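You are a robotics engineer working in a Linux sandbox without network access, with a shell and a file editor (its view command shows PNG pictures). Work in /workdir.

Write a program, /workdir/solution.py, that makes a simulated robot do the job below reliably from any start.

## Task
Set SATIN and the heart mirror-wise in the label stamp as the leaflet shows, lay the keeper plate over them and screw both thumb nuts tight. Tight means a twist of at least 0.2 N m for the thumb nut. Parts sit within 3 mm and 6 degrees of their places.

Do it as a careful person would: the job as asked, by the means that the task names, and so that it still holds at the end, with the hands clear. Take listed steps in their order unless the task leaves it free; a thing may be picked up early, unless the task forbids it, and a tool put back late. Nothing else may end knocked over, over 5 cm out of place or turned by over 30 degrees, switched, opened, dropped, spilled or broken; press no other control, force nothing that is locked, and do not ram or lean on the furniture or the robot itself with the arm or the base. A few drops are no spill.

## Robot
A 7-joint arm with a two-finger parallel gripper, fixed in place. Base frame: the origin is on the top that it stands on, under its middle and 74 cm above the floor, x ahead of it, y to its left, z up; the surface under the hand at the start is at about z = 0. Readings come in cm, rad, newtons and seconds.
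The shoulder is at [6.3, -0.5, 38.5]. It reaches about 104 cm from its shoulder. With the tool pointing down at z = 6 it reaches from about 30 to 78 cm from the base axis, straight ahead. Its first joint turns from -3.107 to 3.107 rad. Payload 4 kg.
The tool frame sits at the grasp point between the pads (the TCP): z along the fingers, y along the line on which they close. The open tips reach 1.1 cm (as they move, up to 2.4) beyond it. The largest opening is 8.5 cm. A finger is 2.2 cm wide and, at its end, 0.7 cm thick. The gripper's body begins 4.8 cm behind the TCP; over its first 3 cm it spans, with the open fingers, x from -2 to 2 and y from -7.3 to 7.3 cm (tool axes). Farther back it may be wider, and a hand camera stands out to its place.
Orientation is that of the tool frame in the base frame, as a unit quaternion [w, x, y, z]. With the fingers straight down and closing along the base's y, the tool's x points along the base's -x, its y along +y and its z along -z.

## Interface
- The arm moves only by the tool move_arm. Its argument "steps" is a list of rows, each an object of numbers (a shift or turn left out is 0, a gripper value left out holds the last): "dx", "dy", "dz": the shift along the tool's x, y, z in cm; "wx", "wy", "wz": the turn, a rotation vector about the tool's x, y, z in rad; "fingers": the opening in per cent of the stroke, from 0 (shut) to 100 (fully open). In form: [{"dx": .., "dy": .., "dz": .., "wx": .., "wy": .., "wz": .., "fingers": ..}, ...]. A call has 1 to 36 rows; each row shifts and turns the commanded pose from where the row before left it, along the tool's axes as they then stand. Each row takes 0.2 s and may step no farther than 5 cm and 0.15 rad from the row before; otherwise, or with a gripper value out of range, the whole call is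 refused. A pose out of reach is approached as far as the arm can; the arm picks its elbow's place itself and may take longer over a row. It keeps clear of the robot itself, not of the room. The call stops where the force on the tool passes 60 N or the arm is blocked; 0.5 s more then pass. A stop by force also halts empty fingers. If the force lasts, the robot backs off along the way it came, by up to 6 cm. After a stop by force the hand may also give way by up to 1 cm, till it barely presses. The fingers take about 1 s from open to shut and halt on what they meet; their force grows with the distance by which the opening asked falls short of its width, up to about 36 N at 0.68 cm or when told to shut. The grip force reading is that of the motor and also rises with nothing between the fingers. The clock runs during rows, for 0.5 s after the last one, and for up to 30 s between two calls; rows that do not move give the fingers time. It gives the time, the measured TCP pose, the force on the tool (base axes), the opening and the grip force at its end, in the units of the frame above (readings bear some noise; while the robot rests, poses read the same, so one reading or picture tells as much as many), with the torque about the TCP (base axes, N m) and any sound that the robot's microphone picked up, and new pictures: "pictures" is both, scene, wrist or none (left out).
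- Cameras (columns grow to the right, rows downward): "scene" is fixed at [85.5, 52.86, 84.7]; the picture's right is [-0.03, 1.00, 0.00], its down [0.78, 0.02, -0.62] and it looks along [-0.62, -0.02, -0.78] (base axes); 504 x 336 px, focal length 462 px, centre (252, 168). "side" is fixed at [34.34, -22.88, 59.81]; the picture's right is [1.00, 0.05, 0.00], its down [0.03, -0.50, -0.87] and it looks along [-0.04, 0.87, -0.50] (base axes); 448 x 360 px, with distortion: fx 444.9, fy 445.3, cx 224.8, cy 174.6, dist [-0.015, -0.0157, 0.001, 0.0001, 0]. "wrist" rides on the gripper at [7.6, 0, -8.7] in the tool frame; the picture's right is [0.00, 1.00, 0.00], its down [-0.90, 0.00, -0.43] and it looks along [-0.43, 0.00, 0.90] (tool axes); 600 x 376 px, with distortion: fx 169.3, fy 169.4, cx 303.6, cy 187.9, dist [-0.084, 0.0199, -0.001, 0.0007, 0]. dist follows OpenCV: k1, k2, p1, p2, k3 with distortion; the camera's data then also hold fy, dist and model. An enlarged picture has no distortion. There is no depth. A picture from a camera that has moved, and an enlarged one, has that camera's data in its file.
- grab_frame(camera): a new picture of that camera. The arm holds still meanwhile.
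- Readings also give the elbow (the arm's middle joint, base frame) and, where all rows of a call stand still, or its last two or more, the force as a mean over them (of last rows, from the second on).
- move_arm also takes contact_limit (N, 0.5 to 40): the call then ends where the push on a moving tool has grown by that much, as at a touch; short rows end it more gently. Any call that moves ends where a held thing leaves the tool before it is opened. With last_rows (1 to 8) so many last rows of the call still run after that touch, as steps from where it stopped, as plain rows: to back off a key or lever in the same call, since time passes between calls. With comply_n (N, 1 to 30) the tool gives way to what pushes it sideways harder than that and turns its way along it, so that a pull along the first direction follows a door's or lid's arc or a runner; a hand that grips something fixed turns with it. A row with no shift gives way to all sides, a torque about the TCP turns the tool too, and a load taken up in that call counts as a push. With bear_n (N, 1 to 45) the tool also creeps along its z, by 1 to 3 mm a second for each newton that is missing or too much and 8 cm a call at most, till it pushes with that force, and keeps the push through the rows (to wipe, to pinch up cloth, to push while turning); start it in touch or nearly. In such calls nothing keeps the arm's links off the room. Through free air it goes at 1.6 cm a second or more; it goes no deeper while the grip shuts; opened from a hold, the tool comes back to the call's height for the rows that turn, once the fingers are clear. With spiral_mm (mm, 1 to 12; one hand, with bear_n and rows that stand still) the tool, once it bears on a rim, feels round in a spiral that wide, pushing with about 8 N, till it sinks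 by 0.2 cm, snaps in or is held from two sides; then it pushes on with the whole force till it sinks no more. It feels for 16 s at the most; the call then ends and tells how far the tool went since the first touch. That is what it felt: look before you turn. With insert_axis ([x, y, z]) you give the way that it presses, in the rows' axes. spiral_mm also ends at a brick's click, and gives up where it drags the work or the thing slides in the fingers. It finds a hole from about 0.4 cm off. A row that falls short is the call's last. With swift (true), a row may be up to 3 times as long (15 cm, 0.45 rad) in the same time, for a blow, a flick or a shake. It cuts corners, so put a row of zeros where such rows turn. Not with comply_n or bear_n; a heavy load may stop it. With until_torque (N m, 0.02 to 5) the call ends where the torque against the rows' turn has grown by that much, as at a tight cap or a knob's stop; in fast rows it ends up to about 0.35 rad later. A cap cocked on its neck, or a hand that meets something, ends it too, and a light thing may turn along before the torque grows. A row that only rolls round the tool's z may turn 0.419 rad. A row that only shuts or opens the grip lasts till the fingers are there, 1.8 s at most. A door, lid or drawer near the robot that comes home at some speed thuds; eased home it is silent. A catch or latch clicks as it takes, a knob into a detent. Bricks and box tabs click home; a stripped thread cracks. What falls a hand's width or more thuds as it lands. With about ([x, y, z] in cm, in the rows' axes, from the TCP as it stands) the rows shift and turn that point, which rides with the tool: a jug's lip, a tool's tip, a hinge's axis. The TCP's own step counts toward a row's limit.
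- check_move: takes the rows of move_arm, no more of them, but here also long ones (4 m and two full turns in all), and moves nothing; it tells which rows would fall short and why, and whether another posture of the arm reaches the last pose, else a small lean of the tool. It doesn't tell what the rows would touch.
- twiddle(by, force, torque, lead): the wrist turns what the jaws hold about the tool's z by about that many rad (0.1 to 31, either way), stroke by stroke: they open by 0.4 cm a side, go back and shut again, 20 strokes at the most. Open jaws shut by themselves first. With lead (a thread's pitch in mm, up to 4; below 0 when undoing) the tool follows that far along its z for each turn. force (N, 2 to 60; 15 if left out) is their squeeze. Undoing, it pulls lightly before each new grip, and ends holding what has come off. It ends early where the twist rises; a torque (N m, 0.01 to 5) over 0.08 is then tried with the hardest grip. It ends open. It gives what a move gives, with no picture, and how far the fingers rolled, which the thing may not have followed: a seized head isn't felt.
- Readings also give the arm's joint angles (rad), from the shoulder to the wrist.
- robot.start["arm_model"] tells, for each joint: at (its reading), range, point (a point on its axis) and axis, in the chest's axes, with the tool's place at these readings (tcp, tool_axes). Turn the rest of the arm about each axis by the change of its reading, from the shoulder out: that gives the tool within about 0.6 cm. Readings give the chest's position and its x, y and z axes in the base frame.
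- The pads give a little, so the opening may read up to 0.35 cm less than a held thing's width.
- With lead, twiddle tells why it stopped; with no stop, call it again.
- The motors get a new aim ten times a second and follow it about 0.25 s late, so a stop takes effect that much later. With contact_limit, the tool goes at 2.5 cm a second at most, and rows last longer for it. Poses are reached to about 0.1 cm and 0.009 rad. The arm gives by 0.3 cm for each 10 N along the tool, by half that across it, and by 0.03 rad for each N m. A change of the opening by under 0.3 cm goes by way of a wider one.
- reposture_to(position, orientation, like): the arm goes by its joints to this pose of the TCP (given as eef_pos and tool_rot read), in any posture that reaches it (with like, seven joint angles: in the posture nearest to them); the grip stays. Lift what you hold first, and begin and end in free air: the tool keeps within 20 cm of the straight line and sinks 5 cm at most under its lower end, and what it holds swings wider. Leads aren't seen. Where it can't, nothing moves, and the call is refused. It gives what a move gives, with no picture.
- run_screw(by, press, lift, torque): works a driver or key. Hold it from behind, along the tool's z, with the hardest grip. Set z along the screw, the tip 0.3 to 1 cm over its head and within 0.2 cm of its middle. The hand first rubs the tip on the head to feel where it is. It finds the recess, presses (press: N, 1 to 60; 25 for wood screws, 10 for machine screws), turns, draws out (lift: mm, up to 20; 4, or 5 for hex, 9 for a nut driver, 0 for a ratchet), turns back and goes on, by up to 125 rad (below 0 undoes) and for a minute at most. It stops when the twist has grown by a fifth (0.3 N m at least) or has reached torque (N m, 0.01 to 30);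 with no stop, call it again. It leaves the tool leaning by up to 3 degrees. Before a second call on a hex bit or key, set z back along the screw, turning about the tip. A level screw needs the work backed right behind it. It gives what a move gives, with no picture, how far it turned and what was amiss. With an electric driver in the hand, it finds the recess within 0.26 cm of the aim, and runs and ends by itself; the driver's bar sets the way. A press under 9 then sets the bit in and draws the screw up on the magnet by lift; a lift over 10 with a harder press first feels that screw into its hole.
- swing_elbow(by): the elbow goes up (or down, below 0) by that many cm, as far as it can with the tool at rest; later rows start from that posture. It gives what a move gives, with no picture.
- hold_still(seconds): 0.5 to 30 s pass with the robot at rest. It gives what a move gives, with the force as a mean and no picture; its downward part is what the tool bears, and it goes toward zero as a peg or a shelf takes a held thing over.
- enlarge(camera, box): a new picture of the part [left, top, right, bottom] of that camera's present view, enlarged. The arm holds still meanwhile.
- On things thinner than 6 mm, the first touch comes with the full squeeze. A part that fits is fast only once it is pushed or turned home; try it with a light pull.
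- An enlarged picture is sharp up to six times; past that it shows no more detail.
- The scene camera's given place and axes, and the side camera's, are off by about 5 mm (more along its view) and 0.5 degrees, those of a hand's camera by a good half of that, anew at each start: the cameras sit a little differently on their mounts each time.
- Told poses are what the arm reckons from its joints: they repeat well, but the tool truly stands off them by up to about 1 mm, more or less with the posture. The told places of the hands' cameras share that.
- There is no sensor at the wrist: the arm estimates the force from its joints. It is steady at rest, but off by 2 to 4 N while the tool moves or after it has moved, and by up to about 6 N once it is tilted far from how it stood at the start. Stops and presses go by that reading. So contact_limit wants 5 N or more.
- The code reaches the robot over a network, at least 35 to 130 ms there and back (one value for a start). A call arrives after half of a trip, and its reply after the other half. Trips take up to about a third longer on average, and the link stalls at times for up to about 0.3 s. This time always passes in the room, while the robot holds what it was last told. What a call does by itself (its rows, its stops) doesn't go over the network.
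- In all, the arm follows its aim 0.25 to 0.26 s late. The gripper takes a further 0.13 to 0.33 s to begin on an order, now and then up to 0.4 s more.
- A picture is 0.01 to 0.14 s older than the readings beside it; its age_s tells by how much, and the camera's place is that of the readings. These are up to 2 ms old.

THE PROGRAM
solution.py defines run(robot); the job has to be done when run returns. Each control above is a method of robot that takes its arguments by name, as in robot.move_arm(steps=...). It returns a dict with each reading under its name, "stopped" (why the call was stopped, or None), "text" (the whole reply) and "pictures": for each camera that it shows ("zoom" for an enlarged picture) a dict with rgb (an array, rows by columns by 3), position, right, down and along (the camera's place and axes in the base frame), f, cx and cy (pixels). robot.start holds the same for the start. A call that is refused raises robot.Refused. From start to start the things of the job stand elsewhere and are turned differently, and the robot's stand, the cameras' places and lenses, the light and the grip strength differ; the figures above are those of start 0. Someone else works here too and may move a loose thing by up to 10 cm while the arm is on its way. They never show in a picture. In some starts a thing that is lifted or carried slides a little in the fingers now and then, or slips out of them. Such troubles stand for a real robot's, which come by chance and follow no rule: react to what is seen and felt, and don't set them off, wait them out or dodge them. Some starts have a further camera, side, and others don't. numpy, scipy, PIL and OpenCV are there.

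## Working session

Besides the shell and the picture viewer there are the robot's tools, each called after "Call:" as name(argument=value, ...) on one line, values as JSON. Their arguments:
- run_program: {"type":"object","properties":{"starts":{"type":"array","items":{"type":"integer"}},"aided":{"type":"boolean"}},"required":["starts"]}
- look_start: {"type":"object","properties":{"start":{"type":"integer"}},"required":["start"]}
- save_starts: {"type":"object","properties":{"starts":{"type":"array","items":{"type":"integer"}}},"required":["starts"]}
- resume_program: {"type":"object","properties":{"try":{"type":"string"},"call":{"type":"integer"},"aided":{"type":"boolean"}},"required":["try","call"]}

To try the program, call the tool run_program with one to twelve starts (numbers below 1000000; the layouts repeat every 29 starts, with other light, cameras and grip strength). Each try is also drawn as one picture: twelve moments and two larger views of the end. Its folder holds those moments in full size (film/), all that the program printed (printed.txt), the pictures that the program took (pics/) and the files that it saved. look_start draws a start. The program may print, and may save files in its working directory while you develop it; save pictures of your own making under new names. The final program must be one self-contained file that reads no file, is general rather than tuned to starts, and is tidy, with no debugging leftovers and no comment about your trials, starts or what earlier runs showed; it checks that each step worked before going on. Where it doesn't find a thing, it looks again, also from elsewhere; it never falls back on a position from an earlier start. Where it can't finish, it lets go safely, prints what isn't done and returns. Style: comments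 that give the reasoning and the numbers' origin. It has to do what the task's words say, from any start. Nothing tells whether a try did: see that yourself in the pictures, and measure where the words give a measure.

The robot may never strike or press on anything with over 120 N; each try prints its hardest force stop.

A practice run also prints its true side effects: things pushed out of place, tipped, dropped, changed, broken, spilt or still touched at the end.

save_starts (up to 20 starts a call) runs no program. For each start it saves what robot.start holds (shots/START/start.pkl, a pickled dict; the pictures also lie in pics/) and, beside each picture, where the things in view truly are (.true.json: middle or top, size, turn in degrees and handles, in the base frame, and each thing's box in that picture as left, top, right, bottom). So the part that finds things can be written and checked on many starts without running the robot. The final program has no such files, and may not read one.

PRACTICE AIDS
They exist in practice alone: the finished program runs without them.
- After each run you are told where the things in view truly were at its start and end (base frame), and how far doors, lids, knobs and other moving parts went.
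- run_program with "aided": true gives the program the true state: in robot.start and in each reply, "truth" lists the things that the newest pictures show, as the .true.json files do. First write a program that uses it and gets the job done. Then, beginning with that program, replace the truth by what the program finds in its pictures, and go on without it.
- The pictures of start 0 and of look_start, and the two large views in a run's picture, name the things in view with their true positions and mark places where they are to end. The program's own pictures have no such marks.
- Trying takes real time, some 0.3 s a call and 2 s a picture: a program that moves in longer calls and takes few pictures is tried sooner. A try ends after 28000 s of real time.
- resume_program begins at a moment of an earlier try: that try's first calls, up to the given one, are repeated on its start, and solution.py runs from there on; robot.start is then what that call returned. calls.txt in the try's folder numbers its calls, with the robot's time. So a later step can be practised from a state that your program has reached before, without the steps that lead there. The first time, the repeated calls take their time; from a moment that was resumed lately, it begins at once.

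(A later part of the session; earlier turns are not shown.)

```bash
cd /workdir; cat src/e_seeing.py
```

```text
# ---------------------------------------------------------------- finding things in pictures

def warmth(rgb):
    """Red less blue over their sum: about -0.05 on the board, 0.27 on wood, 0.5 and more on brass."""
    return (rgb[..., 0] - rgb[..., 2]) / (rgb[..., 0] + rgb[..., 2] + 12)


def brass_mask(rgb):
    """Brass is yellow. Wood and cloth have about as much more green than blue as they have more
    red than green (wood up to 0.08 more); brass has 0.15 and more, unless it glares."""
    red, green, blue = cv2.GaussianBlur(rgb.astype(np.float32), (0, 0), 0.8).transpose(2, 0, 1)
    yellow, orange = (green - blue) / (green + blue + 12), (red - green) / (red + green + 12)
    needed = np.where(np.minimum(red, green) > 240, 0.08, 0.125)
    return ((yellow - np.abs(orange) > needed) & (orange < 0.25)).astype(np.uint8)


def find_board(views):
    """The board's pose and a mark up to 1. Wood lies beside it and before it, but not behind."""
    xs, ys = np.arange(-70.0, 160), np.arange(-100.0, 150)
    total, count = 0, 0
    for view in views:
        rgb, seen = view.plan(shift(z=BOARD_TOP), xs, ys)
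        green = (rgb[..., 1] - rgb[..., 0]) / (rgb[..., 1] + rgb[..., 0] + 12)
        wood = np.clip((warmth(rgb) - 0.1) / 0.08, -1, 1)
        total = total + np.dstack([wood, np.clip(green / 0.03, -1, 1)]) * seen[..., None]
        count = count + seen
    looks = (total / np.maximum(count, 1)[..., None]).astype(np.float32)
    r = np.arange(-52.0, 53)
    gx, gy = np.meshgrid(r, r)
    best = (-1.0, None)
    for yaw in np.radians(np.arange(0, 360, 2.0)):
        x, y = np.cos(yaw) * gx + np.sin(yaw) * gy, np.cos(yaw) * gy - np.sin(yaw) * gx
        out = np.maximum(np.abs(x) - BOARD_HALF[0], -y - BOARD_HALF[1])
        rim = np.clip(out, -1, 1) * (np.abs(out) < 4) * (y < 22)
        inner = (out < -1) & (y < LEAFLET_FOOT - 2)
        kernel = np.dstack([0.75 * rim / np.abs(rim).sum(), 0.25 * inner / inner.sum()])
        marks = cv2.matchTemplate(looks, kernel.astype(np.float32), cv2.TM_CCORR)
        _, mark, _, (column, row) = cv2.minMaxLoc(marks)
        if mark > best[0]:
            best = (mark, flat(xs[column] + r[-1], ys[row] + r[-1], BOARD_TOP, yaw))
    return best[1], best[0]


def fit_board(board, views):
    shape = Shape(1.0)
    hx, hy = BOARD_HALF
    shape.line((-hx, -hy, 0), (hx, -hy, 0))
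    for x in (-hx, hx):
        shape.line((x, -hy, 0), (x, LEAFLET_FOOT, 0))
    return fit(shape, board, views, (3, 3, 1e-3, 1e-4, 1e-4, 0.05), (2, 1.5, 1, 0.6, 0.4))


def edge_field(view, T, xs, ys):
    """The direction of edges on a plane, as cosine and sine of twice their normal's angle,
    fading out where there is no edge; and where the plane is seen."""
    fine = [np.arange(2 * len(s)) * (s[1] - s[0]) / 2 + s[0] - (s[1] - s[0]) / 4 for s in (xs, ys)]
    rgb, seen = view.plan(T, *fine)
    tone = cv2.GaussianBlur(16 * np.sqrt(rgb), (0, 0), 1.0)
    gx, gy = cv2.Sobel(tone, cv2.CV_32F, 1, 0) / 8, cv2.Sobel(tone, cv2.CV_32F, 0, 1) / 8
    xx, xy, yy = (gx * gx).sum(2), (gx * gy).sum(2), (gy * gy).sum(2)
    seen = cv2.erode(seen.astype(np.uint8), np.ones((7, 7), np.uint8)).astype(np.float32)
    field = np.dstack([xx - yy, 2 * xy]) * (seen / (xx + yy + 20))[..., None]
    return (cv2.resize(a, (len(xs), len(ys)), interpolation=cv2.INTER_AREA) for a in (field, seen))


def edge_kernel(points, tangents, yaw, step):
    """What edge_field would hold around a part with these edges."""
    R = rot(Z * yaw)
    points, tangents = points @ R.T, tangents @ R.T
    half = int(np.linalg.norm(points[:, :2], axis=1).max() / step) + 2
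    kernel = np.zeros((2 * half + 1, 2 * half + 1, 2), np.float32)
    column, row = (np.round(points[:, :2] / step).astype(int) + half).T
    twice = 2 * np.arctan2(tangents[:, 1], tangents[:, 0])
    np.add.at(kernel, (row, column), -np.c_[np.cos(twice), np.sin(twice)] / len(points))
    return kernel


def correlate(field, kernel):
    half = len(kernel) // 2
    padded = cv2.copyMakeBorder(field, half, half, half, half, cv2.BORDER_CONSTANT)
    return cv2.matchTemplate(padded, kernel, cv2.TM_CCORR)


def peaks(marks, apart, least, most):
    """The best cells of a map, each at least so many cells from the others."""
    marks, found = marks.copy(), []
    while len(found) < most:
        _, mark, _, (column, row) = cv2.minMaxLoc(marks)
        if mark < least:
            break
        found.append((mark, row, column))
        cv2.circle(marks, (column, row), int(apart), -1, -1)
    return found


def search_grid(board, views, step):
    """The board's x and y over the area within 24 cm of the views' middles."""
    middles = apply(inv(board), [view.on_plane((view.width / 2, view.height / 2), BOARD_TOP)[0] for view in views])
    return (np.arange(middles[:, i].min() - 24, middles[:, i].max() + 24, step) for i in (0, 1))


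def spot_plates(part_shape, levels, views, board):
    """Likely poses of the holder or the keeper plate with its origin at one of the levels over
    the board, the best first."""
    step = 0.25
    xs, ys = search_grid(board, views, step)
    points, tangents, shown = part_shape.edges(vec(0, 0, 1e3))
    # Only level edges of about one height stay in place on one plane from all sides.
    keep = shown & (np.abs(tangents[:, 2]) < 0.1)
    keep &= np.abs(points[:, 2] - np.median(points[keep, 2])) < 0.9
    found = []
    for level in levels:
        plane = board @ shift(z=level + points[keep, 2].mean())
        fields, seens = zip(*(edge_field(view, plane, xs, ys) for view in views))
        field = sum(fields) / np.maximum(sum(seens), 1)[..., None]
        yaws = np.radians(np.arange(0, 180, 3.0))
        marks = np.array([correlate(field, edge_kernel(points[keep], tangents[keep], yaw, step))
                          for yaw in yaws])
        for mark, row, column in peaks(marks.max(0), 4 / step, 0.15, 3):
            yaw = yaws[marks[:, row, column].argmax()]
            found.append((mark, board @ flat(xs[column], ys[row], level, yaw)))
    return sorted(found, key=lambda item: -item[0])


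def merge(found, apart):
    """Of marked poses that lie together, only the best."""
    kept = []
    for mark, T in sorted(found, key=lambda item: -item[0]):
        if all(gap(T, other) > apart for _, other in kept):
            kept.append((mark, T))
    return kept


def spot_nuts(views, board, levels):
    """Likely poses of thumb nuts that lie flat, the best first: a rim with a bore in its middle."""
    step = 0.12
    kernels = [edge_kernel(shape.points, shape.tangents, 0, step)
               for shape in (ring(BORE_RADIUS), ring(NUT_RADIUS - 0.05))]
    found = []
    for view, level in itertools.product(views, levels):
        xs, ys = search_grid(board, [view], step)
        field, _ = edge_field(view, board @ shift(z=level + NUT_HEIGHT), xs, ys)
        bore, rim = (np.maximum(correlate(field, kernel), 0) for kernel in kernels)
        for mark, row, column in peaks(np.sqrt(bore * rim), 2 / step, 0.25, 4):
            found.append((mark, board @ shift(xs[column], ys[row], level)))
    return merge(found, 1.8)


def spot_patches(views, board, masks, least):
    """Likely places of small parts, the best first: patches of about their size in the views' masks."""
    step = 0.12
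    found = []
    for view, mask in zip(views, masks):
        xs, ys = search_grid(board, [view], step)
        points = apply(board, np.stack(np.meshgrid(xs, ys, [1.2]), -1)[:, :, 0])
        pixels, inside = view.project(points)
        laid = sample(mask.astype(np.float32), pixels) * inside
        # A part stands alone; a wide area or a long line is something else.
        marks = cv2.GaussianBlur(laid, (0, 0), 1 / step) - 1.5 * cv2.GaussianBlur(laid, (0, 0), 3 / step)
        for mark, row, column in peaks(marks.astype(np.float32), 2.6 / step, least, 10):
            T = board @ shift(xs[column], ys[row])
            steep = -unit(T[:3, 3] - view.eye)[2]  # a view from above places it best
            found.append((min(mark, 3 * least) * steep, T))
    return merge(found, 2.4)


def stray_brass(view, blocks):
    """The pixels that show brass, but none of these boxes."""
    return (brass_mask(view.rgb) > 0) & ~view.covered(view.screens + grown(blocks, 0.15))


def stray_steel(view, boxes):
    """The pixels that show grey with sharp contrasts, as knurled steel has, but none of these boxes."""
    rgb = view.rgb.astype(np.float32)
    near = np.ones((5, 5), np.uint8)
    busy = (cv2.dilate(view.tone, near) - cv2.erode(view.tone, near)).mean(2) > 22
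    grey = np.abs(warmth(cv2.blur(rgb, (3, 3)))) < 0.13
    return busy & grey & ~view.covered(view.screens + grown(boxes, 0.3))


def read_glyph(T, view):
    """The glyph on a block at pose T: its name, the pose with y toward its top, and a mark up to 1."""
    best = (None, T, -1.0)
    for turned in (T, T @ HALF_TURN):
        rgb, seen = view.plan(turned @ shift(z=GLYPH_TOP), GLYPH_XS, GLYPH_YS)
        eye = apply(inv(turned), view.eye) - Z * GLYPH_TOP
        if seen.mean() < 0.95 or unit(eye)[2] < 0.5:
            break
        patch = np.sqrt(rgb[..., 0] + rgb[..., 1])
        # From the side, the raised glyph also shows its walls, on the side toward the eye.
        wall = eye[:2] / eye[2] * (GLYPH_TOP - FACE) / GLYPH_STEP
        for name, mask in GLYPHS.items():
            walls = [cv2.warpAffine(mask, np.c_[np.eye(2), k * wall], mask.shape[::-1]) for k in (0.5, 1)]
            drawn = cv2.GaussianBlur(np.maximum(mask, 0.55 * np.max(walls, 0)), (0, 0), 1)
            mark = float(cv2.matchTemplate(patch, drawn[2:-2, 2:-2], cv2.TM_CCOEFF_NORMED).max())
            if mark > best[2]:
                best = (name, turned, mark)
    return best


def patch_middle(view, mask, point):
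    """The middle, in pixels, of the mask's patch nearest to a point; None if there is none."""
    scale = view.scale(point)
    mask = cv2.morphologyEx(mask.astype(np.uint8), cv2.MORPH_OPEN, np.ones((3, 3), np.uint8))
    # Seen from above, a block's dark face cuts its brass in two; it is at most 3.7 cm across.
    density = cv2.GaussianBlur(mask.astype(np.float32), (0, 0), 1.1 * scale)
    spots = peaks(density, 2.6 * scale, 0.04, 5)
    if not spots:
        return None
    wanted = view.project(point)[0]
    _, row, column = min(spots, key=lambda s: np.hypot(s[2] - wanted[0], s[1] - wanted[1]))
    pixels = np.argwhere(mask)[:, ::-1]
    middle = vec(column, row)
    for _ in range(3):
        patch = pixels[np.linalg.norm(pixels - middle, axis=1) < 2.15 * scale]
        if not len(patch):
            return None
        middle = (patch.min(0) + patch.max(0)) / 2
    return middle


# How far a part that stands level may be from a guess: free in the plane, little out of it.
LEVEL = vec(0.5, 0.5, 0.04, 0.004, 0.004, 0.2)
TIPPED = vec(0.5, 0.5, 0.4, 0.012, 0.012, 0.2)
NEAR = vec(0.15, 0.15, 0.15, 0.005, 0.005, 0.005)
LOOSE = vec(0.5, 0.5, 0.5, 0.2, 0.2, 0.2)


def fit_upright_block(view, pixel, floors):
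    """A block that shows round a pixel and stands on one of the floors: its pose, glyph and support."""
    best = (None, None, 0.0)
    for floor in floors:
        x, y, _ = view.on_plane(pixel, floor + 1.4)[0]
        for yaws in np.radians(np.arange(0, 180, 7.5)).reshape(4, -1):
            T = snap(BLOCK.shape, flat(x, y, floor, 0), view, 0.7, [Z * yaw for yaw in yaws])
            T = fit(BLOCK.shape, T, [view], LEVEL, prior=flat(*T[:2, 3], floor, yaw_of(T)))
            glyph, T, match = read_glyph(T, view)
            mark = support(BLOCK.shape, T, [view])
            if match > 0.7 and mark > best[2]:
                best = (T, glyph, mark)
    return best


def fit_flat_nut(view, point, floors):
    """A nut that lies flat near a point on one of the floors, either way up: its pose and support."""
    pixel = view.project(point)[0]
    guesses = [flat(*view.on_plane(pixel, floor + NUT.middle[2])[0, :2], floor, 0) for floor in floors]
    T, mark = max((fit_level(NUT.shape, guess, view, 1.5) for guess in guesses), key=lambda found: found[1])
    # Either way up it shows a bore and a rim; only upside down, its collar's rim between them.
    flipped = fit(NUT.shape, T @ NUT_FLIP, [view], LEVEL, (0.1, 0.06, 0.05))
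    if support(ring(COLLAR_RADIUS - 0.03), flipped, [view]) > 0.45:
        return flipped, support(NUT.shape, flipped, [view])
    return T, mark


def crossing(views, pixels):
    """The point nearest to the lines of sight through these pixels."""
    A, b = np.zeros((3, 3)), np.zeros(3)
    for view, pixel in zip(views, pixels):
        d = view.rays(pixel)[0]
        across = np.eye(3) - np.outer(d, d)
        A, b = A + across, b + across @ view.eye
    return np.linalg.solve(A + 1e-9 * np.eye(3), b)


def edge_windows(view, point, size, reach):
    """For sliding an outline of some size over a view, within reach of a point. Gives a function that turns
    the outline's pixels and normals into a map of marks, and the slide of each cell in pixels."""
    cell = 0.1 * view.scale(point)
    half, slides = round((1.2 * size + 0.7 + reach) / 0.1), round(reach / 0.1)
    corner = view.project(point)[0] - half * cell
    fine = np.stack(np.meshgrid(*[np.arange(0, 2 * half + 1, 0.5)] * 2), -1) * cell + corner
    tone = sample(cv2.GaussianBlur(view.tone, (0, 0), 0.3 * cell), fine)
    gx, gy = (cv2.Sobel(tone, cv2.CV_32F, *order) / 8 for order in ((1, 0), (0, 1)))
    total = (gx * gx + gy * gy).sum(2)
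    maps = []
    for a in np.arange(12) * np.pi / 12:
        across = ((gx * np.cos(a) + gy * np.sin(a)) ** 2).sum(2)
        mark = ((across / (total + 1e-3)) ** 6 * total / (total + 25)).astype(np.float32)
        maps.append(cv2.GaussianBlur(cv2.dilate(mark, np.ones((3, 3))), (0, 0), 1.5)[::2, ::2])
    windows = np.lib.stride_tricks.sliding_window_view(np.array(maps), (2 * slides + 1,) * 2, (1, 2))

    def best_slide(u, normals):
        columns, rows = np.clip(np.round((u - corner) / cell).astype(int) - slides, 0, windows.shape[1] - 1).T
        bins = np.round(np.arctan2(normals[:, 1], normals[:, 0]) * 12 / np.pi).astype(int) % 12
        marks = windows[bins, rows, columns].sum(0) / (len(u) + 20)
        _, mark, _, at = cv2.minMaxLoc(marks)
        return mark, (vec(*at) - slides) * cell

    return best_slide


def attitudes(kind, guess):
    """The ways a part may lie after a fall: flat on one of its sides, or leaning on something."""
    if kind is KEEPER:
        steps = itertools.product(np.arange(-4, 5) * 0.12, np.arange(-7, 8) * 0.045, np.arange(-3, 4) * 0.04)
        return [rot(Z * (yaw_of(guess) + yaw)) @ rot(Y * pitch) @ rot(X * roll) for roll, pitch, yaw in steps]
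    sides = [rot(axis * quarters * np.pi / 2) for axis, quarters in ((X, 0), (X, 1), (X, 2), (Y, 1))]
    lying = [rot(Z * yaw) @ side for side in sides for yaw in np.arange(72) * np.pi / 36]
    return lying + list(Rotation.random(6000 if kind is BLOCK else 1500, random_state=0).as_matrix())


def fit_tumbled(kind, guess, views, point, possible):
    """The pose of a part whose middle is near a point, and its support. All its attitudes are
    slid over the first view, the best of them over the others, and the best of those are
    fitted; possible tells whether a pose can be."""
    found = [[0.0, R, []] for R in attitudes(kind, guess)]
    for view in views:
        best_slide, middle = edge_windows(view, point, kind.size, 1.4), view.project(point)[0]
        for item in found:
            _, _, u, normals = outline(kind.shape, pose(item[1], point) @ shift(*-kind.middle), view)
            mark, slide = best_slide(u, normals) if len(u) else (0.0, 0.0)
            item[0] += mark
            item[2].append(middle + slide)
        found = sorted(found, key=lambda item: -item[0])[:500]
    best, tried = (None, 0.0), []
    axes = slice(2, 3) if kind is NUT else slice(0, 3)  # a nut's spin doesn't show
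    for _, R, middles in found:
        if len(tried) == 30 or any(np.linalg.norm((R - Q)[:, axes], axis=0).max() * kind.size < 0.4 for Q in tried):
            continue
        tried.append(R)
        T = pose(R, crossing(views, middles)) @ shift(*-kind.middle)
        # The views disagree by a millimetre or two, so each is judged on its own.
        T = fit(kind.shape, T, views, LOOSE, (0.3, 0.25, 0.2, 0.15, 0.1, 0.06), slack=0.1)
        mark = np.mean([support(kind.shape, fit(kind.shape, T, [view], NEAR, (0.2, 0.1, 0.06)), [view])
                        for view in views])
        if mark > best[1] and possible(T):
            best = (T, float(mark))
    return best


def fit_level(shape, guess, view, reach, screens=(), spread=LEVEL, rises=(0.0,)):
    """A part that lies as guessed, but for a slide of up to reach and a slight turn: its pose
    and support. Where the part's or the camera's height is in doubt, each of rises is tried."""
    turns = [Z * 0] if shape is NUT.shape else [Z * a for a in np.linspace(-0.06, 0.06, 5)]
    best = (guess, 0.0)
    for rise in rises:
        T = guess
        for slide in (reach, 0.3):
            T = snap(shape, T, view, slide, turns, screens)
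            # The slide was across the line of sight; follow that line back to the part's level.
            ray = T[:3, 3] - view.eye
            T = pose(p=ray * (guess[2, 3] + rise - T[2, 3]) / ray[2]) @ T
        T = fit(shape, T, [view], spread, (0.3, 0.2, 0.15, 0.1, 0.06, 0.05), screens)
        best = max(best, (T, support(shape, T, [view], screens)), key=lambda found: found[1])
    return best


def print_contrast(T, view):
    """How much busier the middle of the holder's -y side is than its ends; None if it doesn't show."""
    side = T @ shift(0, -BASE_HALF[1], -BASE_THICK / 2) @ turn(X * np.pi / 2)
    if unit(apply(inv(side), view.eye))[2] < 0.2:
        return None
    xs = np.arange(-7, 7, 0.04)
    rgb, seen = view.plan(side, xs, np.arange(-0.3, 0.31, 0.1))
    if seen.mean() < 0.9:
        return None
    tone = np.log(rgb.sum(2) + 30)
    ripple = np.abs(cv2.blur(tone, (3, 3)) - cv2.blur(tone, (21, 3))).mean(0)
    return float(ripple[np.abs(xs) < 3].mean() / (ripple[np.abs(xs) > 4.2].mean() + 0.004))


def calibrate(mount, shape, views, seen, tilted):
    """The wrist camera's true mount and the holder's pose, from views of it from several sides
    and the poses at which they show it."""
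    # The camera is off by about 3 mm (more along its view) and 0.3 degrees. The holder's height
    # is known from the board's, unless it tilts over the rim.
    give = (0.12, 0.03) if tilted else (0.04, 0.002)
    spread = np.r_[0.3, 0.3, 0.6, [0.005] * 3, 2, 2, give[0], give[1], give[1], 0.2]
    stiffness = np.diag(1 / spread ** 2)
    mount0 = mount
    holder = holder0 = flat(*seen[0][:2, 3], BOARD_TOP + HOLDER.rest, yaw_of(seen[0]))
    for _ in range(4):
        A = stiffness.copy()
        b = stiffness @ np.r_[twist_between(mount, mount0), twist_between(holder, holder0)]
        for view, T in zip(views, seen):
            # Each view fixes the holder relative to the camera, the better the more edges it has;
            # but the arm itself stands off its readings by up to 1 mm.
            _, weight, J = edge_terms(shape, T, view, 0.05)
            sure = J.T @ (J * weight[:, None]) + 1e-6 * np.eye(6)
            sure = np.linalg.inv(np.linalg.inv(sure) + np.diag(np.r_[[0.04] * 3, [0.003] * 3] ** 2))
            relative = inv(view.camera) @ T

            def miss(step):
                return twist_between(view.tool @ nudge(mount, step[:6]) @ relative, nudge(holder, step[6:]))

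            now = miss(np.zeros(12))
            J = np.array([(miss(1e-4 * e) - now) / 1e-4 for e in np.eye(12)]).T
            A, b = A + J.T @ sure @ J, b - J.T @ sure @ now
        step = np.linalg.solve(A, b)
        mount, holder = nudge(mount, step[:6]), nudge(holder, step[6:])
    return mount, holder


def clutter_near(point, views, board, screens):
    """Points on top of whatever lies on the table beside the board near the point (a tray, say):
    where no view shows wood. Its rim is as high as the board, things on it up to 3 cm."""
    step = 0.2
    r = np.arange(-6, 6.01, step)
    xs, ys = point[0] + r, point[1] + r
    gx, gy = np.meshgrid(xs, ys)
    cells = np.stack([gx, gy, 0 * gx + BOARD_TOP], -1)
    wood, other = np.zeros(gx.shape, bool), np.zeros(gx.shape, bool)
    for view in views:
        rgb, seen = view.plan(shift(z=BOARD_TOP), xs, ys)
        seen &= ~hidden_by(screens, cells.reshape(-1, 3), view.eye).reshape(gx.shape)
        woody = (warmth(rgb) > 0.14) & (rgb[..., 1] > 0.6 * rgb[..., 0])
        wood, other = wood | (seen & woody), other | (seen & ~woody)
    taken = (other & ~wood & ~on_board(board, cells, -0.3)).astype(np.uint8)
    taken = cv2.morphologyEx(taken, cv2.MORPH_OPEN, np.ones((2, 2), np.uint8))
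    cells[cv2.distanceTransform(taken, cv2.DIST_L2, 3) * step > 1.6, 2] = 3.0
    return cells[taken > 0]
```

```bash
cd /workdir; cat src/f_arm.py src/g_bench.py
```

```text
# ---------------------------------------------------------------- the arm

UPPER_ARM, FOREARM, HAND_LENGTH = 42.08, 31.43, 30.95   # between the joints of robot.start["arm_model"]
WRIST_SPAN = (26.0, 71.3)    # shoulder to wrist, just inside what the elbow's range allows
WRIST_BEND = 1.95            # the sixth joint ends at 2.04
DOWN = np.diag([1.0, -1.0, -1.0])
ROW_SHIFT, ROW_TURN, MOST_ROWS = 3.5, 0.14, 36
TOUCH = 9.0                  # N: well over the 2 to 4 N that the force reading errs by on the move


def rows_along(start, path, row_shift=ROW_SHIFT):
    """The rows of move_arm that lead from one pose through others in straight lines."""
    rows = []
    for goal in path:
        twist = twist_between(start, goal)
        n = int(np.ceil(max(np.linalg.norm(twist[:3]) / row_shift, np.linalg.norm(twist[3:]) / ROW_TURN, 1e-6)))
        for i in range(n):
            step = twist_between(nudge(start, twist * i / n), nudge(start, twist * (i + 1) / n))
            rows.append(dict(zip(("dx", "dy", "dz", "wx", "wy", "wz"), map(float, step))))
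        start = goal
    return rows


class Arm:
    """The robot's controls in terms of poses. It keeps track of the commanded pose (aim), from
    which rows count, beside the measured one (tool)."""

    def __init__(self, robot):
        self.robot = robot
        start = robot.start
        chest = pose(np.array(start["chest axes"]).T, start["chest position"])
        joints = apply(chest, start["arm_model"]["point"])
        self.shoulder = vec(*joints[0, :2], joints[1, 2])
        self.lens = start["pictures"]["wrist"]
        self.mount = pose(CAMERA_AXES, CAMERA_PLACE)
        self.take(start)

    def take(self, reply, aim=None):
        """Notes a reply. After a stop the robot counts from where the tool got to."""
        w, x, y, z = reply["tool_rot"]
        self.tool = pose(Rotation.from_quat((x, y, z, w)).as_matrix(), reply["eef_pos"])
        self.width, self.force = reply["grip_width"], vec(*reply["force"])
        self.aim = self.tool if aim is None or reply["stopped"] else aim
        # The fifth and seventh joints together tell which way round the hand is wound.
        wound = reply["joint angles"][4] + reply["joint angles"][6]
        self.roll = wound + wrap(self.polar(self.tool)[5] - wound)
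        self.reply = reply
        return reply["stopped"]

    # Poses as the arm sees them: bearing and distance from its first axis, height, the hand's
    # lean (two numbers), and its roll, which is 0 with the camera outward and the last joint centred.

    def polar(self, T):
        dx, dy = T[:2, 3] - self.shoulder[:2]
        bearing = np.arctan2(dy, dx)
        R = rot(-Z * bearing) @ T[:3, :3]
        lean = swing(-Z, R[:, 2])
        return vec(bearing, np.hypot(dx, dy), T[2, 3], *rotvec(lean)[:2], yaw_of(lean.T @ R))

    def cartesian(self, bearing, radius, z, lean_x, lean_y, roll):
        R = rot(Z * bearing) @ rot((lean_x, lean_y, 0)) @ rot(Z * roll) @ DOWN
        return pose(R, (*(self.shoulder[:2] + radius * vec(np.cos(bearing), np.sin(bearing))), z))

    def radius(self, points):
        return np.linalg.norm(np.asarray(points)[..., :2] - self.shoulder[:2], axis=-1)

    def outward(self, point):
        return unit(vec(*(point[:2] - self.shoulder[:2]), 0))

    def reaches(self, T):
        """Whether the arm gets to a pose with its elbow up."""
        way = T[:3, 3] - HAND_LENGTH * T[:3, 2] - self.shoulder
        span = np.linalg.norm(way)
        if not WRIST_SPAN[0] < span < WRIST_SPAN[1] or np.hypot(*way[:2]) < 18:
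            return False
        way /= span
        along = (UPPER_ARM ** 2 - FOREARM ** 2 + span ** 2) / (2 * span)
        elbow = along * way + np.sqrt(UPPER_ARM ** 2 - along ** 2) * unit(Z - way[2] * way)
        return angle(span * way - elbow, T[:3, 2]) < WRIST_BEND

    def strain(self, T):
        """A cost for awkward poses: a leaning hand, and a roll that the elbow has to help with."""
        _, _, _, lean_x, lean_y, roll = self.polar(T)
        beyond = max(abs(roll) - 2.0, 0)
        return 1.5 * lean_x ** 2 + lean_y ** 2 + 0.02 * roll ** 2 + beyond ** 2 * (0.3 + 3 * np.hypot(lean_x, lean_y))

    def fingers_at(self, opening):
        return float(np.clip(100 * opening / FULL_OPENING, 0, 100))

    def follow(self, path, opening=None, row_shift=ROW_SHIFT, free=False, **options):
        """Moves through the poses and comes to rest; returns why it stopped early, or None."""
        rows = rows_along(self.aim, path, row_shift) + [{}]
        if opening is not None:
            rows[0]["fingers"] = self.fingers_at(opening)
        for first in range(0, len(rows), MOST_ROWS):
            batch, aim = rows[first:first + MOST_ROWS], self.aim
            for row in batch:
                aim = nudge(aim, [row.get(key, 0.0) for key in ("dx", "dy", "dz", "wx", "wy", "wz")])
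            if self.take(self.robot.move_arm(steps=[row or {"dz": 0.0} for row in batch], **options), aim):
                break
        # In free air the tool ends within 0.1 cm of where it is truly aimed. If it is farther from
        # aim, a call that presses or twiddles has moved the commanded pose.
        miss = twist_between(self.aim, self.tool)
        if free and (np.linalg.norm(miss[:3]) > 0.2 or np.linalg.norm(miss[3:]) > 0.015):
            self.aim = self.tool
        return self.reply["stopped"]

    def feel_to(self, goal, row_shift=0.4):
        """Moves toward a goal until the hand or its load touches something, and tells if it did.
        A stop takes effect 0.25 s late, so the shorter the rows, the softer the touch."""
        return bool(self.follow([goal], row_shift=row_shift, contact_limit=TOUCH))

    def feel_in(self, force, spiral_mm):
        """Bears down on the rim of a hole and circles until what the hand holds sinks in."""
        axis = [float(v) for v in self.tool[:3, :3].T @ -Z]
        self.take(self.robot.move_arm(steps=[{"dz": 0.0}] * 5, bear_n=force, spiral_mm=spiral_mm, insert_axis=axis))
        # The arm gives by about 0.05 cm for each newton; this takes the push off again.
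        self.rise(0.06 * force)

    def rise(self, height):
        return self.follow([shift(z=height) @ self.aim], free=True)

    def grip(self, opening):
        """Sets the fingers and waits for them; 0 is the hardest grip."""
        rows = [{"fingers": self.fingers_at(opening)}]
        self.take(self.robot.move_arm(steps=rows), self.aim)

    def settle(self, goal, within, tries=5):
        """Brings the measured pose closer to a goal than one move does (0.1 cm), by aiming off.
        within holds the misses allowed, as a twist."""
        for _ in range(tries):
            miss = twist_between(self.tool, goal)
            if np.all(np.abs(miss) < within):
                return
            # Only what is out of bounds is mended, so that the rest stays as it is.
            if self.follow([nudge(self.aim, 0.8 * miss * (np.abs(miss) > 0.5 * within))]):
                return

    def picture(self, point=None, radius=None):
        """A wrist picture: all of it, or enlarged round a point."""
        box = None
        if point is not None:
            x, y, depth = apply(inv(self.tool @ self.mount), point)
            height, width = self.lens["rgb"].shape[:2]
            scale = self.lens["f"] / max(depth, 1.0)
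            # Enlarging more than six times shows no more.
            half = vec(width, height) / 2 * np.clip(2 * radius * scale / height, 1 / 6, 0.98)
            centre = np.clip(vec(x, y) * scale + (self.lens["cx"], self.lens["cy"]), half, (width, height) - half)
            box = [int(v) for v in np.r_[centre - half, centre + half]]
        if box:
            picture = self.robot.enlarge(camera="wrist", box=box)["pictures"]["zoom"]
        else:
            picture = self.robot.grab_frame(camera="wrist")["pictures"]["wrist"]
        # The picture's axes are told to more places than tool_rot is.
        tool = pose(told_camera(picture)[:3, :3] @ CAMERA_AXES.T, self.tool[:3, 3])
        view = View(picture, tool @ self.mount, moved_boxes(tool, hand_screens(self.width)))
        view.tool = tool
        return view


def told_camera(picture):
    axes = np.c_[picture["right"], picture["down"], picture["along"]]
    return pose(Rotation.from_matrix(axes).as_matrix(), picture["position"])


# ---------------------------------------------------------------- the bench, and getting about on it

class Bench:
    """What is known of the things on the table, and the arm's ways among them."""

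    def __init__(self, arm):
        self.arm = arm
        self.board = None
        self.parts = []
        self.rests = []        # the keeper plate's rests, as boxes
        self.clutter = []      # things beside the board, as boxes
        self.held = None       # the part in the hand
        self.in_hand = None    # its pose in the tool frame
        self.held_width = 0.0  # the opening at which the fingers took it

    def of(self, kind):
        return [part for part in self.parts if part.kind is kind]

    @property
    def holder(self):
        return self.of(HOLDER)[0]

    def place_holder(self, T):
        """Notes the holder's pose, and with it that of all that is built into it."""
        self.holder.pose = T
        for part in self.parts:
            if part.seat is not None:
                part.pose = T @ part.seat

    def seat(self, part, seat):
        """Notes that a part is built into the holder at a pose, or, with None, that it isn't."""
        part.seat, holder = seat, self.holder
        inside = [solid for other in self.parts if other.seat is not None
                  for solid in moved_boxes(other.seat, other.boxes)]
        holder.shape = copy.copy(HOLDER.shape)
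        holder.shape.boxes, holder.boxes = HOLDER.shape.boxes + inside, HOLDER.solids + inside
        # The keeper hides most of the holder, but sits on the studs to 0.05 cm and has crisp edges.
        for keeper in self.of(KEEPER):
            if keeper.seat is not None:
                holder.shape = holder.shape.joined(KEEPER.shape, keeper.seat)
        self.place_holder(holder.pose)

    def doubt(self, point, radius):
        """Marks the loose parts near a point as having to be looked at anew."""
        for part in self.parts:
            if part.seat is None and part is not self.held and distance_to(part.solids, point[None])[0] < radius:
                part.sure = False

    def furniture(self):
        # The robot's stand has a foot plate and a column; a wall rises behind the board.
        boxes = [box((0, 0, -5), (300, 300, 5)), box((2.5, 4, 8.5), (10.5, 17, 1.5)),
                 box((0, 0, 4), (8, 8, 4)), box((2, 4, 30), (9, 14, 22))]
        if self.board is not None:
            boxes += [(self.board @ shift(z=-BOARD_TOP / 2), vec(*BOARD_HALF, BOARD_TOP / 2)),
                      (self.board @ shift(y=BOARD_HALF[1] + 10), vec(200, 10, 200))]
            boxes += leaflet_boxes(self.board)
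        return boxes + self.rests + self.clutter

    def solids(self, without=()):
        """The boxes of the parts that stand on the bench."""
        return [solid for part in self.parts if part.seat is None and part is not self.held and part not in without
                for solid in part.solids]

    def known(self):
        """The boxes of all things whose place is beyond doubt."""
        return self.solids(without=[part for part in self.parts if not part.sure]) + self.rests

    def floors(self, point):
        """The heights of whatever a small part near the point may stand on."""
        floors = [BOARD_TOP] * bool(on_board(self.board, point, -3)) + [0.0] * (not on_board(self.board, point, 3))
        for solid in self.known():
            top = corners(solid)[:, 2].max()
            if distance_to([solid], vec(*point[:2], top)[None])[0] < 1.5 and min(solid[1][:2]) > 0.7:
                floors += [top] * all(abs(top - floor) > 0.15 for floor in floors)
        return floors

    def room(self, poses, width, boxes, load=None):
        """The least distance between the hand, with a load (points in its frame), and the boxes."""
        balls = hand_spheres(round(width, 1))
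        if load is not None:
            balls = np.vstack([balls, np.c_[load, np.zeros(len(load))]])
        points = np.vstack([apply(T, balls[:, :3]) for T in poses])
        radii = np.tile(balls[:, 3], len(poses))
        room = distance_to(boxes, points) - radii
        if self.board is not None:
            # Things lie about beside the board, up to 4 cm high; only the fingers go down there.
            beside = (radii > 1.5) & ~on_board(self.board, points, -3)
            room[beside] = np.minimum(room, points[:, 2] - radii - 3.5)[beside]
        return float(room.min())

    def load(self):
        return None if self.held is None else apply(self.in_hand, self.held.kind.hull)

    def route(self, goal):
        """Poses that lead up, round the robot and down to a goal, clear of everything; or None.
        Going round rather than straight keeps the arm unfolded and its last joint unwound."""
        arm = self.arm
        start, end = arm.polar(arm.aim), arm.polar(goal)
        start[5] = arm.roll
        boxes, load = self.furniture() + self.solids(), self.load()
        width = arm.width if self.held else FULL_OPENING
        # At either end the hand may stand closer to things than it should pass them.
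        needed = min(1.0, self.room([arm.aim], width, boxes, load) - 0.15, self.room([goal], width, boxes, load) - 0.15)
        for height, inner in itertools.product((0, 13, 18, 25, 33), (False, True)):
            stops = [start, np.r_[start[:2], max(start[2], height), start[3:]],
                     np.r_[end[:2], max(end[2], height), end[3:]], end]
            if inner:
                stops[2:2] = [vec(stop[0], 42, max(height, 16), 0, 0, stop[5]) for stop in (start, end)]
            path = []
            for a, b in zip(stops, stops[1:]):
                way = np.abs(b - a)
                length = np.linalg.norm(way[:3] * (max(a[1], b[1]), 1, 1))
                turning = np.hypot(abs(b[0] + b[5] - a[0] - a[5]), np.linalg.norm(way[3:5]))
                n = int(np.ceil(max(length / ROW_SHIFT, turning / ROW_TURN) * 1.05))
                path += [arm.cartesian(*(a + (b - a) * (i + 1) / n)) for i in range(n)]
            between = [nudge(a, twist_between(a, b) / 2) for a, b in zip([arm.aim] + path, path)]
            if all(arm.reaches(T) for T in path[1:]) and (
                    not path or self.room(path + between, width, boxes, load) > needed):
                return path
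        return None

    def go(self, goal, opening=None):
        """Takes the hand to a pose in free air."""
        arm = self.arm
        path = self.route(goal)
        if path is None:
            raise Mishap("there is no clear way to where the hand has to go")
        stopped = arm.follow(path, opening, free=True)
        self.check_hold()
        if stopped or gap(arm.tool, goal) > 0.6 or angle(arm.tool[:3, 0], goal[:3, 0]) > 0.06:
            raise Mishap(f"the arm fell short of where it was sent ({stopped})")

    def hold(self, part, in_hand):
        self.held, self.in_hand, self.held_width = part, in_hand, self.arm.width

    def check_hold(self):
        """Keeps the held part's pose up to date, and raises Mishap if the fingers have closed further."""
        arm, part = self.arm, self.held
        if part is None:
            return
        part.pose = arm.tool @ self.in_hand
        if part.kind is HOLDER:
            self.place_holder(part.pose)
        if arm.width > self.held_width - 0.45:
            return
        arm.grip(0)
        self.held_width = arm.width
        if arm.width > 0.3:
            raise Mishap(f"the fingers have caught the slipping {part} by a narrower part of it")
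        self.held = None
        part.pose = flat(*part.middle[:2], BOARD_TOP + part.kind.rest, yaw_of(part.pose))
        self.doubt(part.middle, 4)
        raise Mishap(f"the {part} slipped out of the fingers")

    def viewpoint(self, point, distance, side):
        """An easy tool pose that puts the camera at a distance from the point, on a given side of
        it (a direction) or, where the arm can't do that, on a side nearer to the arm's best range."""
        arm = self.arm
        boxes, load = self.furniture() + self.solids(), self.load()
        easier = arm.outward(point) * np.sign(48 - arm.radius(point))
        for give in (0, 0.25, 0.5, 0.9, 1.5):
            eye = point + distance * unit(unit(side) + give * easier)
            bearing = arm.polar(pose(p=eye))[0]
            options = []
            for lean, roll in itertools.product(np.arange(-0.6, 1.3, 0.15), np.arange(-2.8, 2.9, 0.2)):
                R = arm.cartesian(bearing, 0, 0, 0, -lean, roll)[:3, :3]
                x, y, z = R.T @ unit(point - eye)
                # The fingers hide what lies over 0.55 rad behind the tool's axis (toward its -x).
                back, aside = np.arctan2(-x, z), np.arcsin(y)
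                if -0.15 < back < (0.25 if self.held else 0.5) and abs(aside) < 0.45:
                    T = pose(R, eye - R @ arm.mount[:3, 3])
                    # From the side, the point is best seen with the camera on that side of the hand.
                    askew = np.hypot(*side[:2]) * angle(R[:, 0], side * (1, 1, 0))
                    options.append((arm.strain(T) + 0.12 * abs(roll - arm.roll) + aside ** 2 + askew, T))
            for _, T in sorted(options, key=lambda option: option[0]):
                if arm.reaches(T) and self.room([T], FULL_OPENING, boxes, load) > 1.5:
                    return T
        return None

    def go_to_look(self, point, distance, side):
        """Takes the camera to a viewpoint, and tells whether there was one."""
        T = self.viewpoint(point, distance, side)
        if T is None or self.route(T) is None:
            return False
        self.go(T)
        return True

    def look(self, point, radius, distance, side):
        """Goes and takes a picture of all within a radius of the point; None if it can't."""
        return self.picture(point, radius) if self.go_to_look(point, distance, side) else None

    def picture(self, point=None, radius=None):
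        """A picture of the bench, of which the held part hides some."""
        view = self.arm.picture(point, radius)
        if self.held is not None:
            view.screens += moved_boxes(view.tool @ self.in_hand, self.held.boxes)
        return view
```

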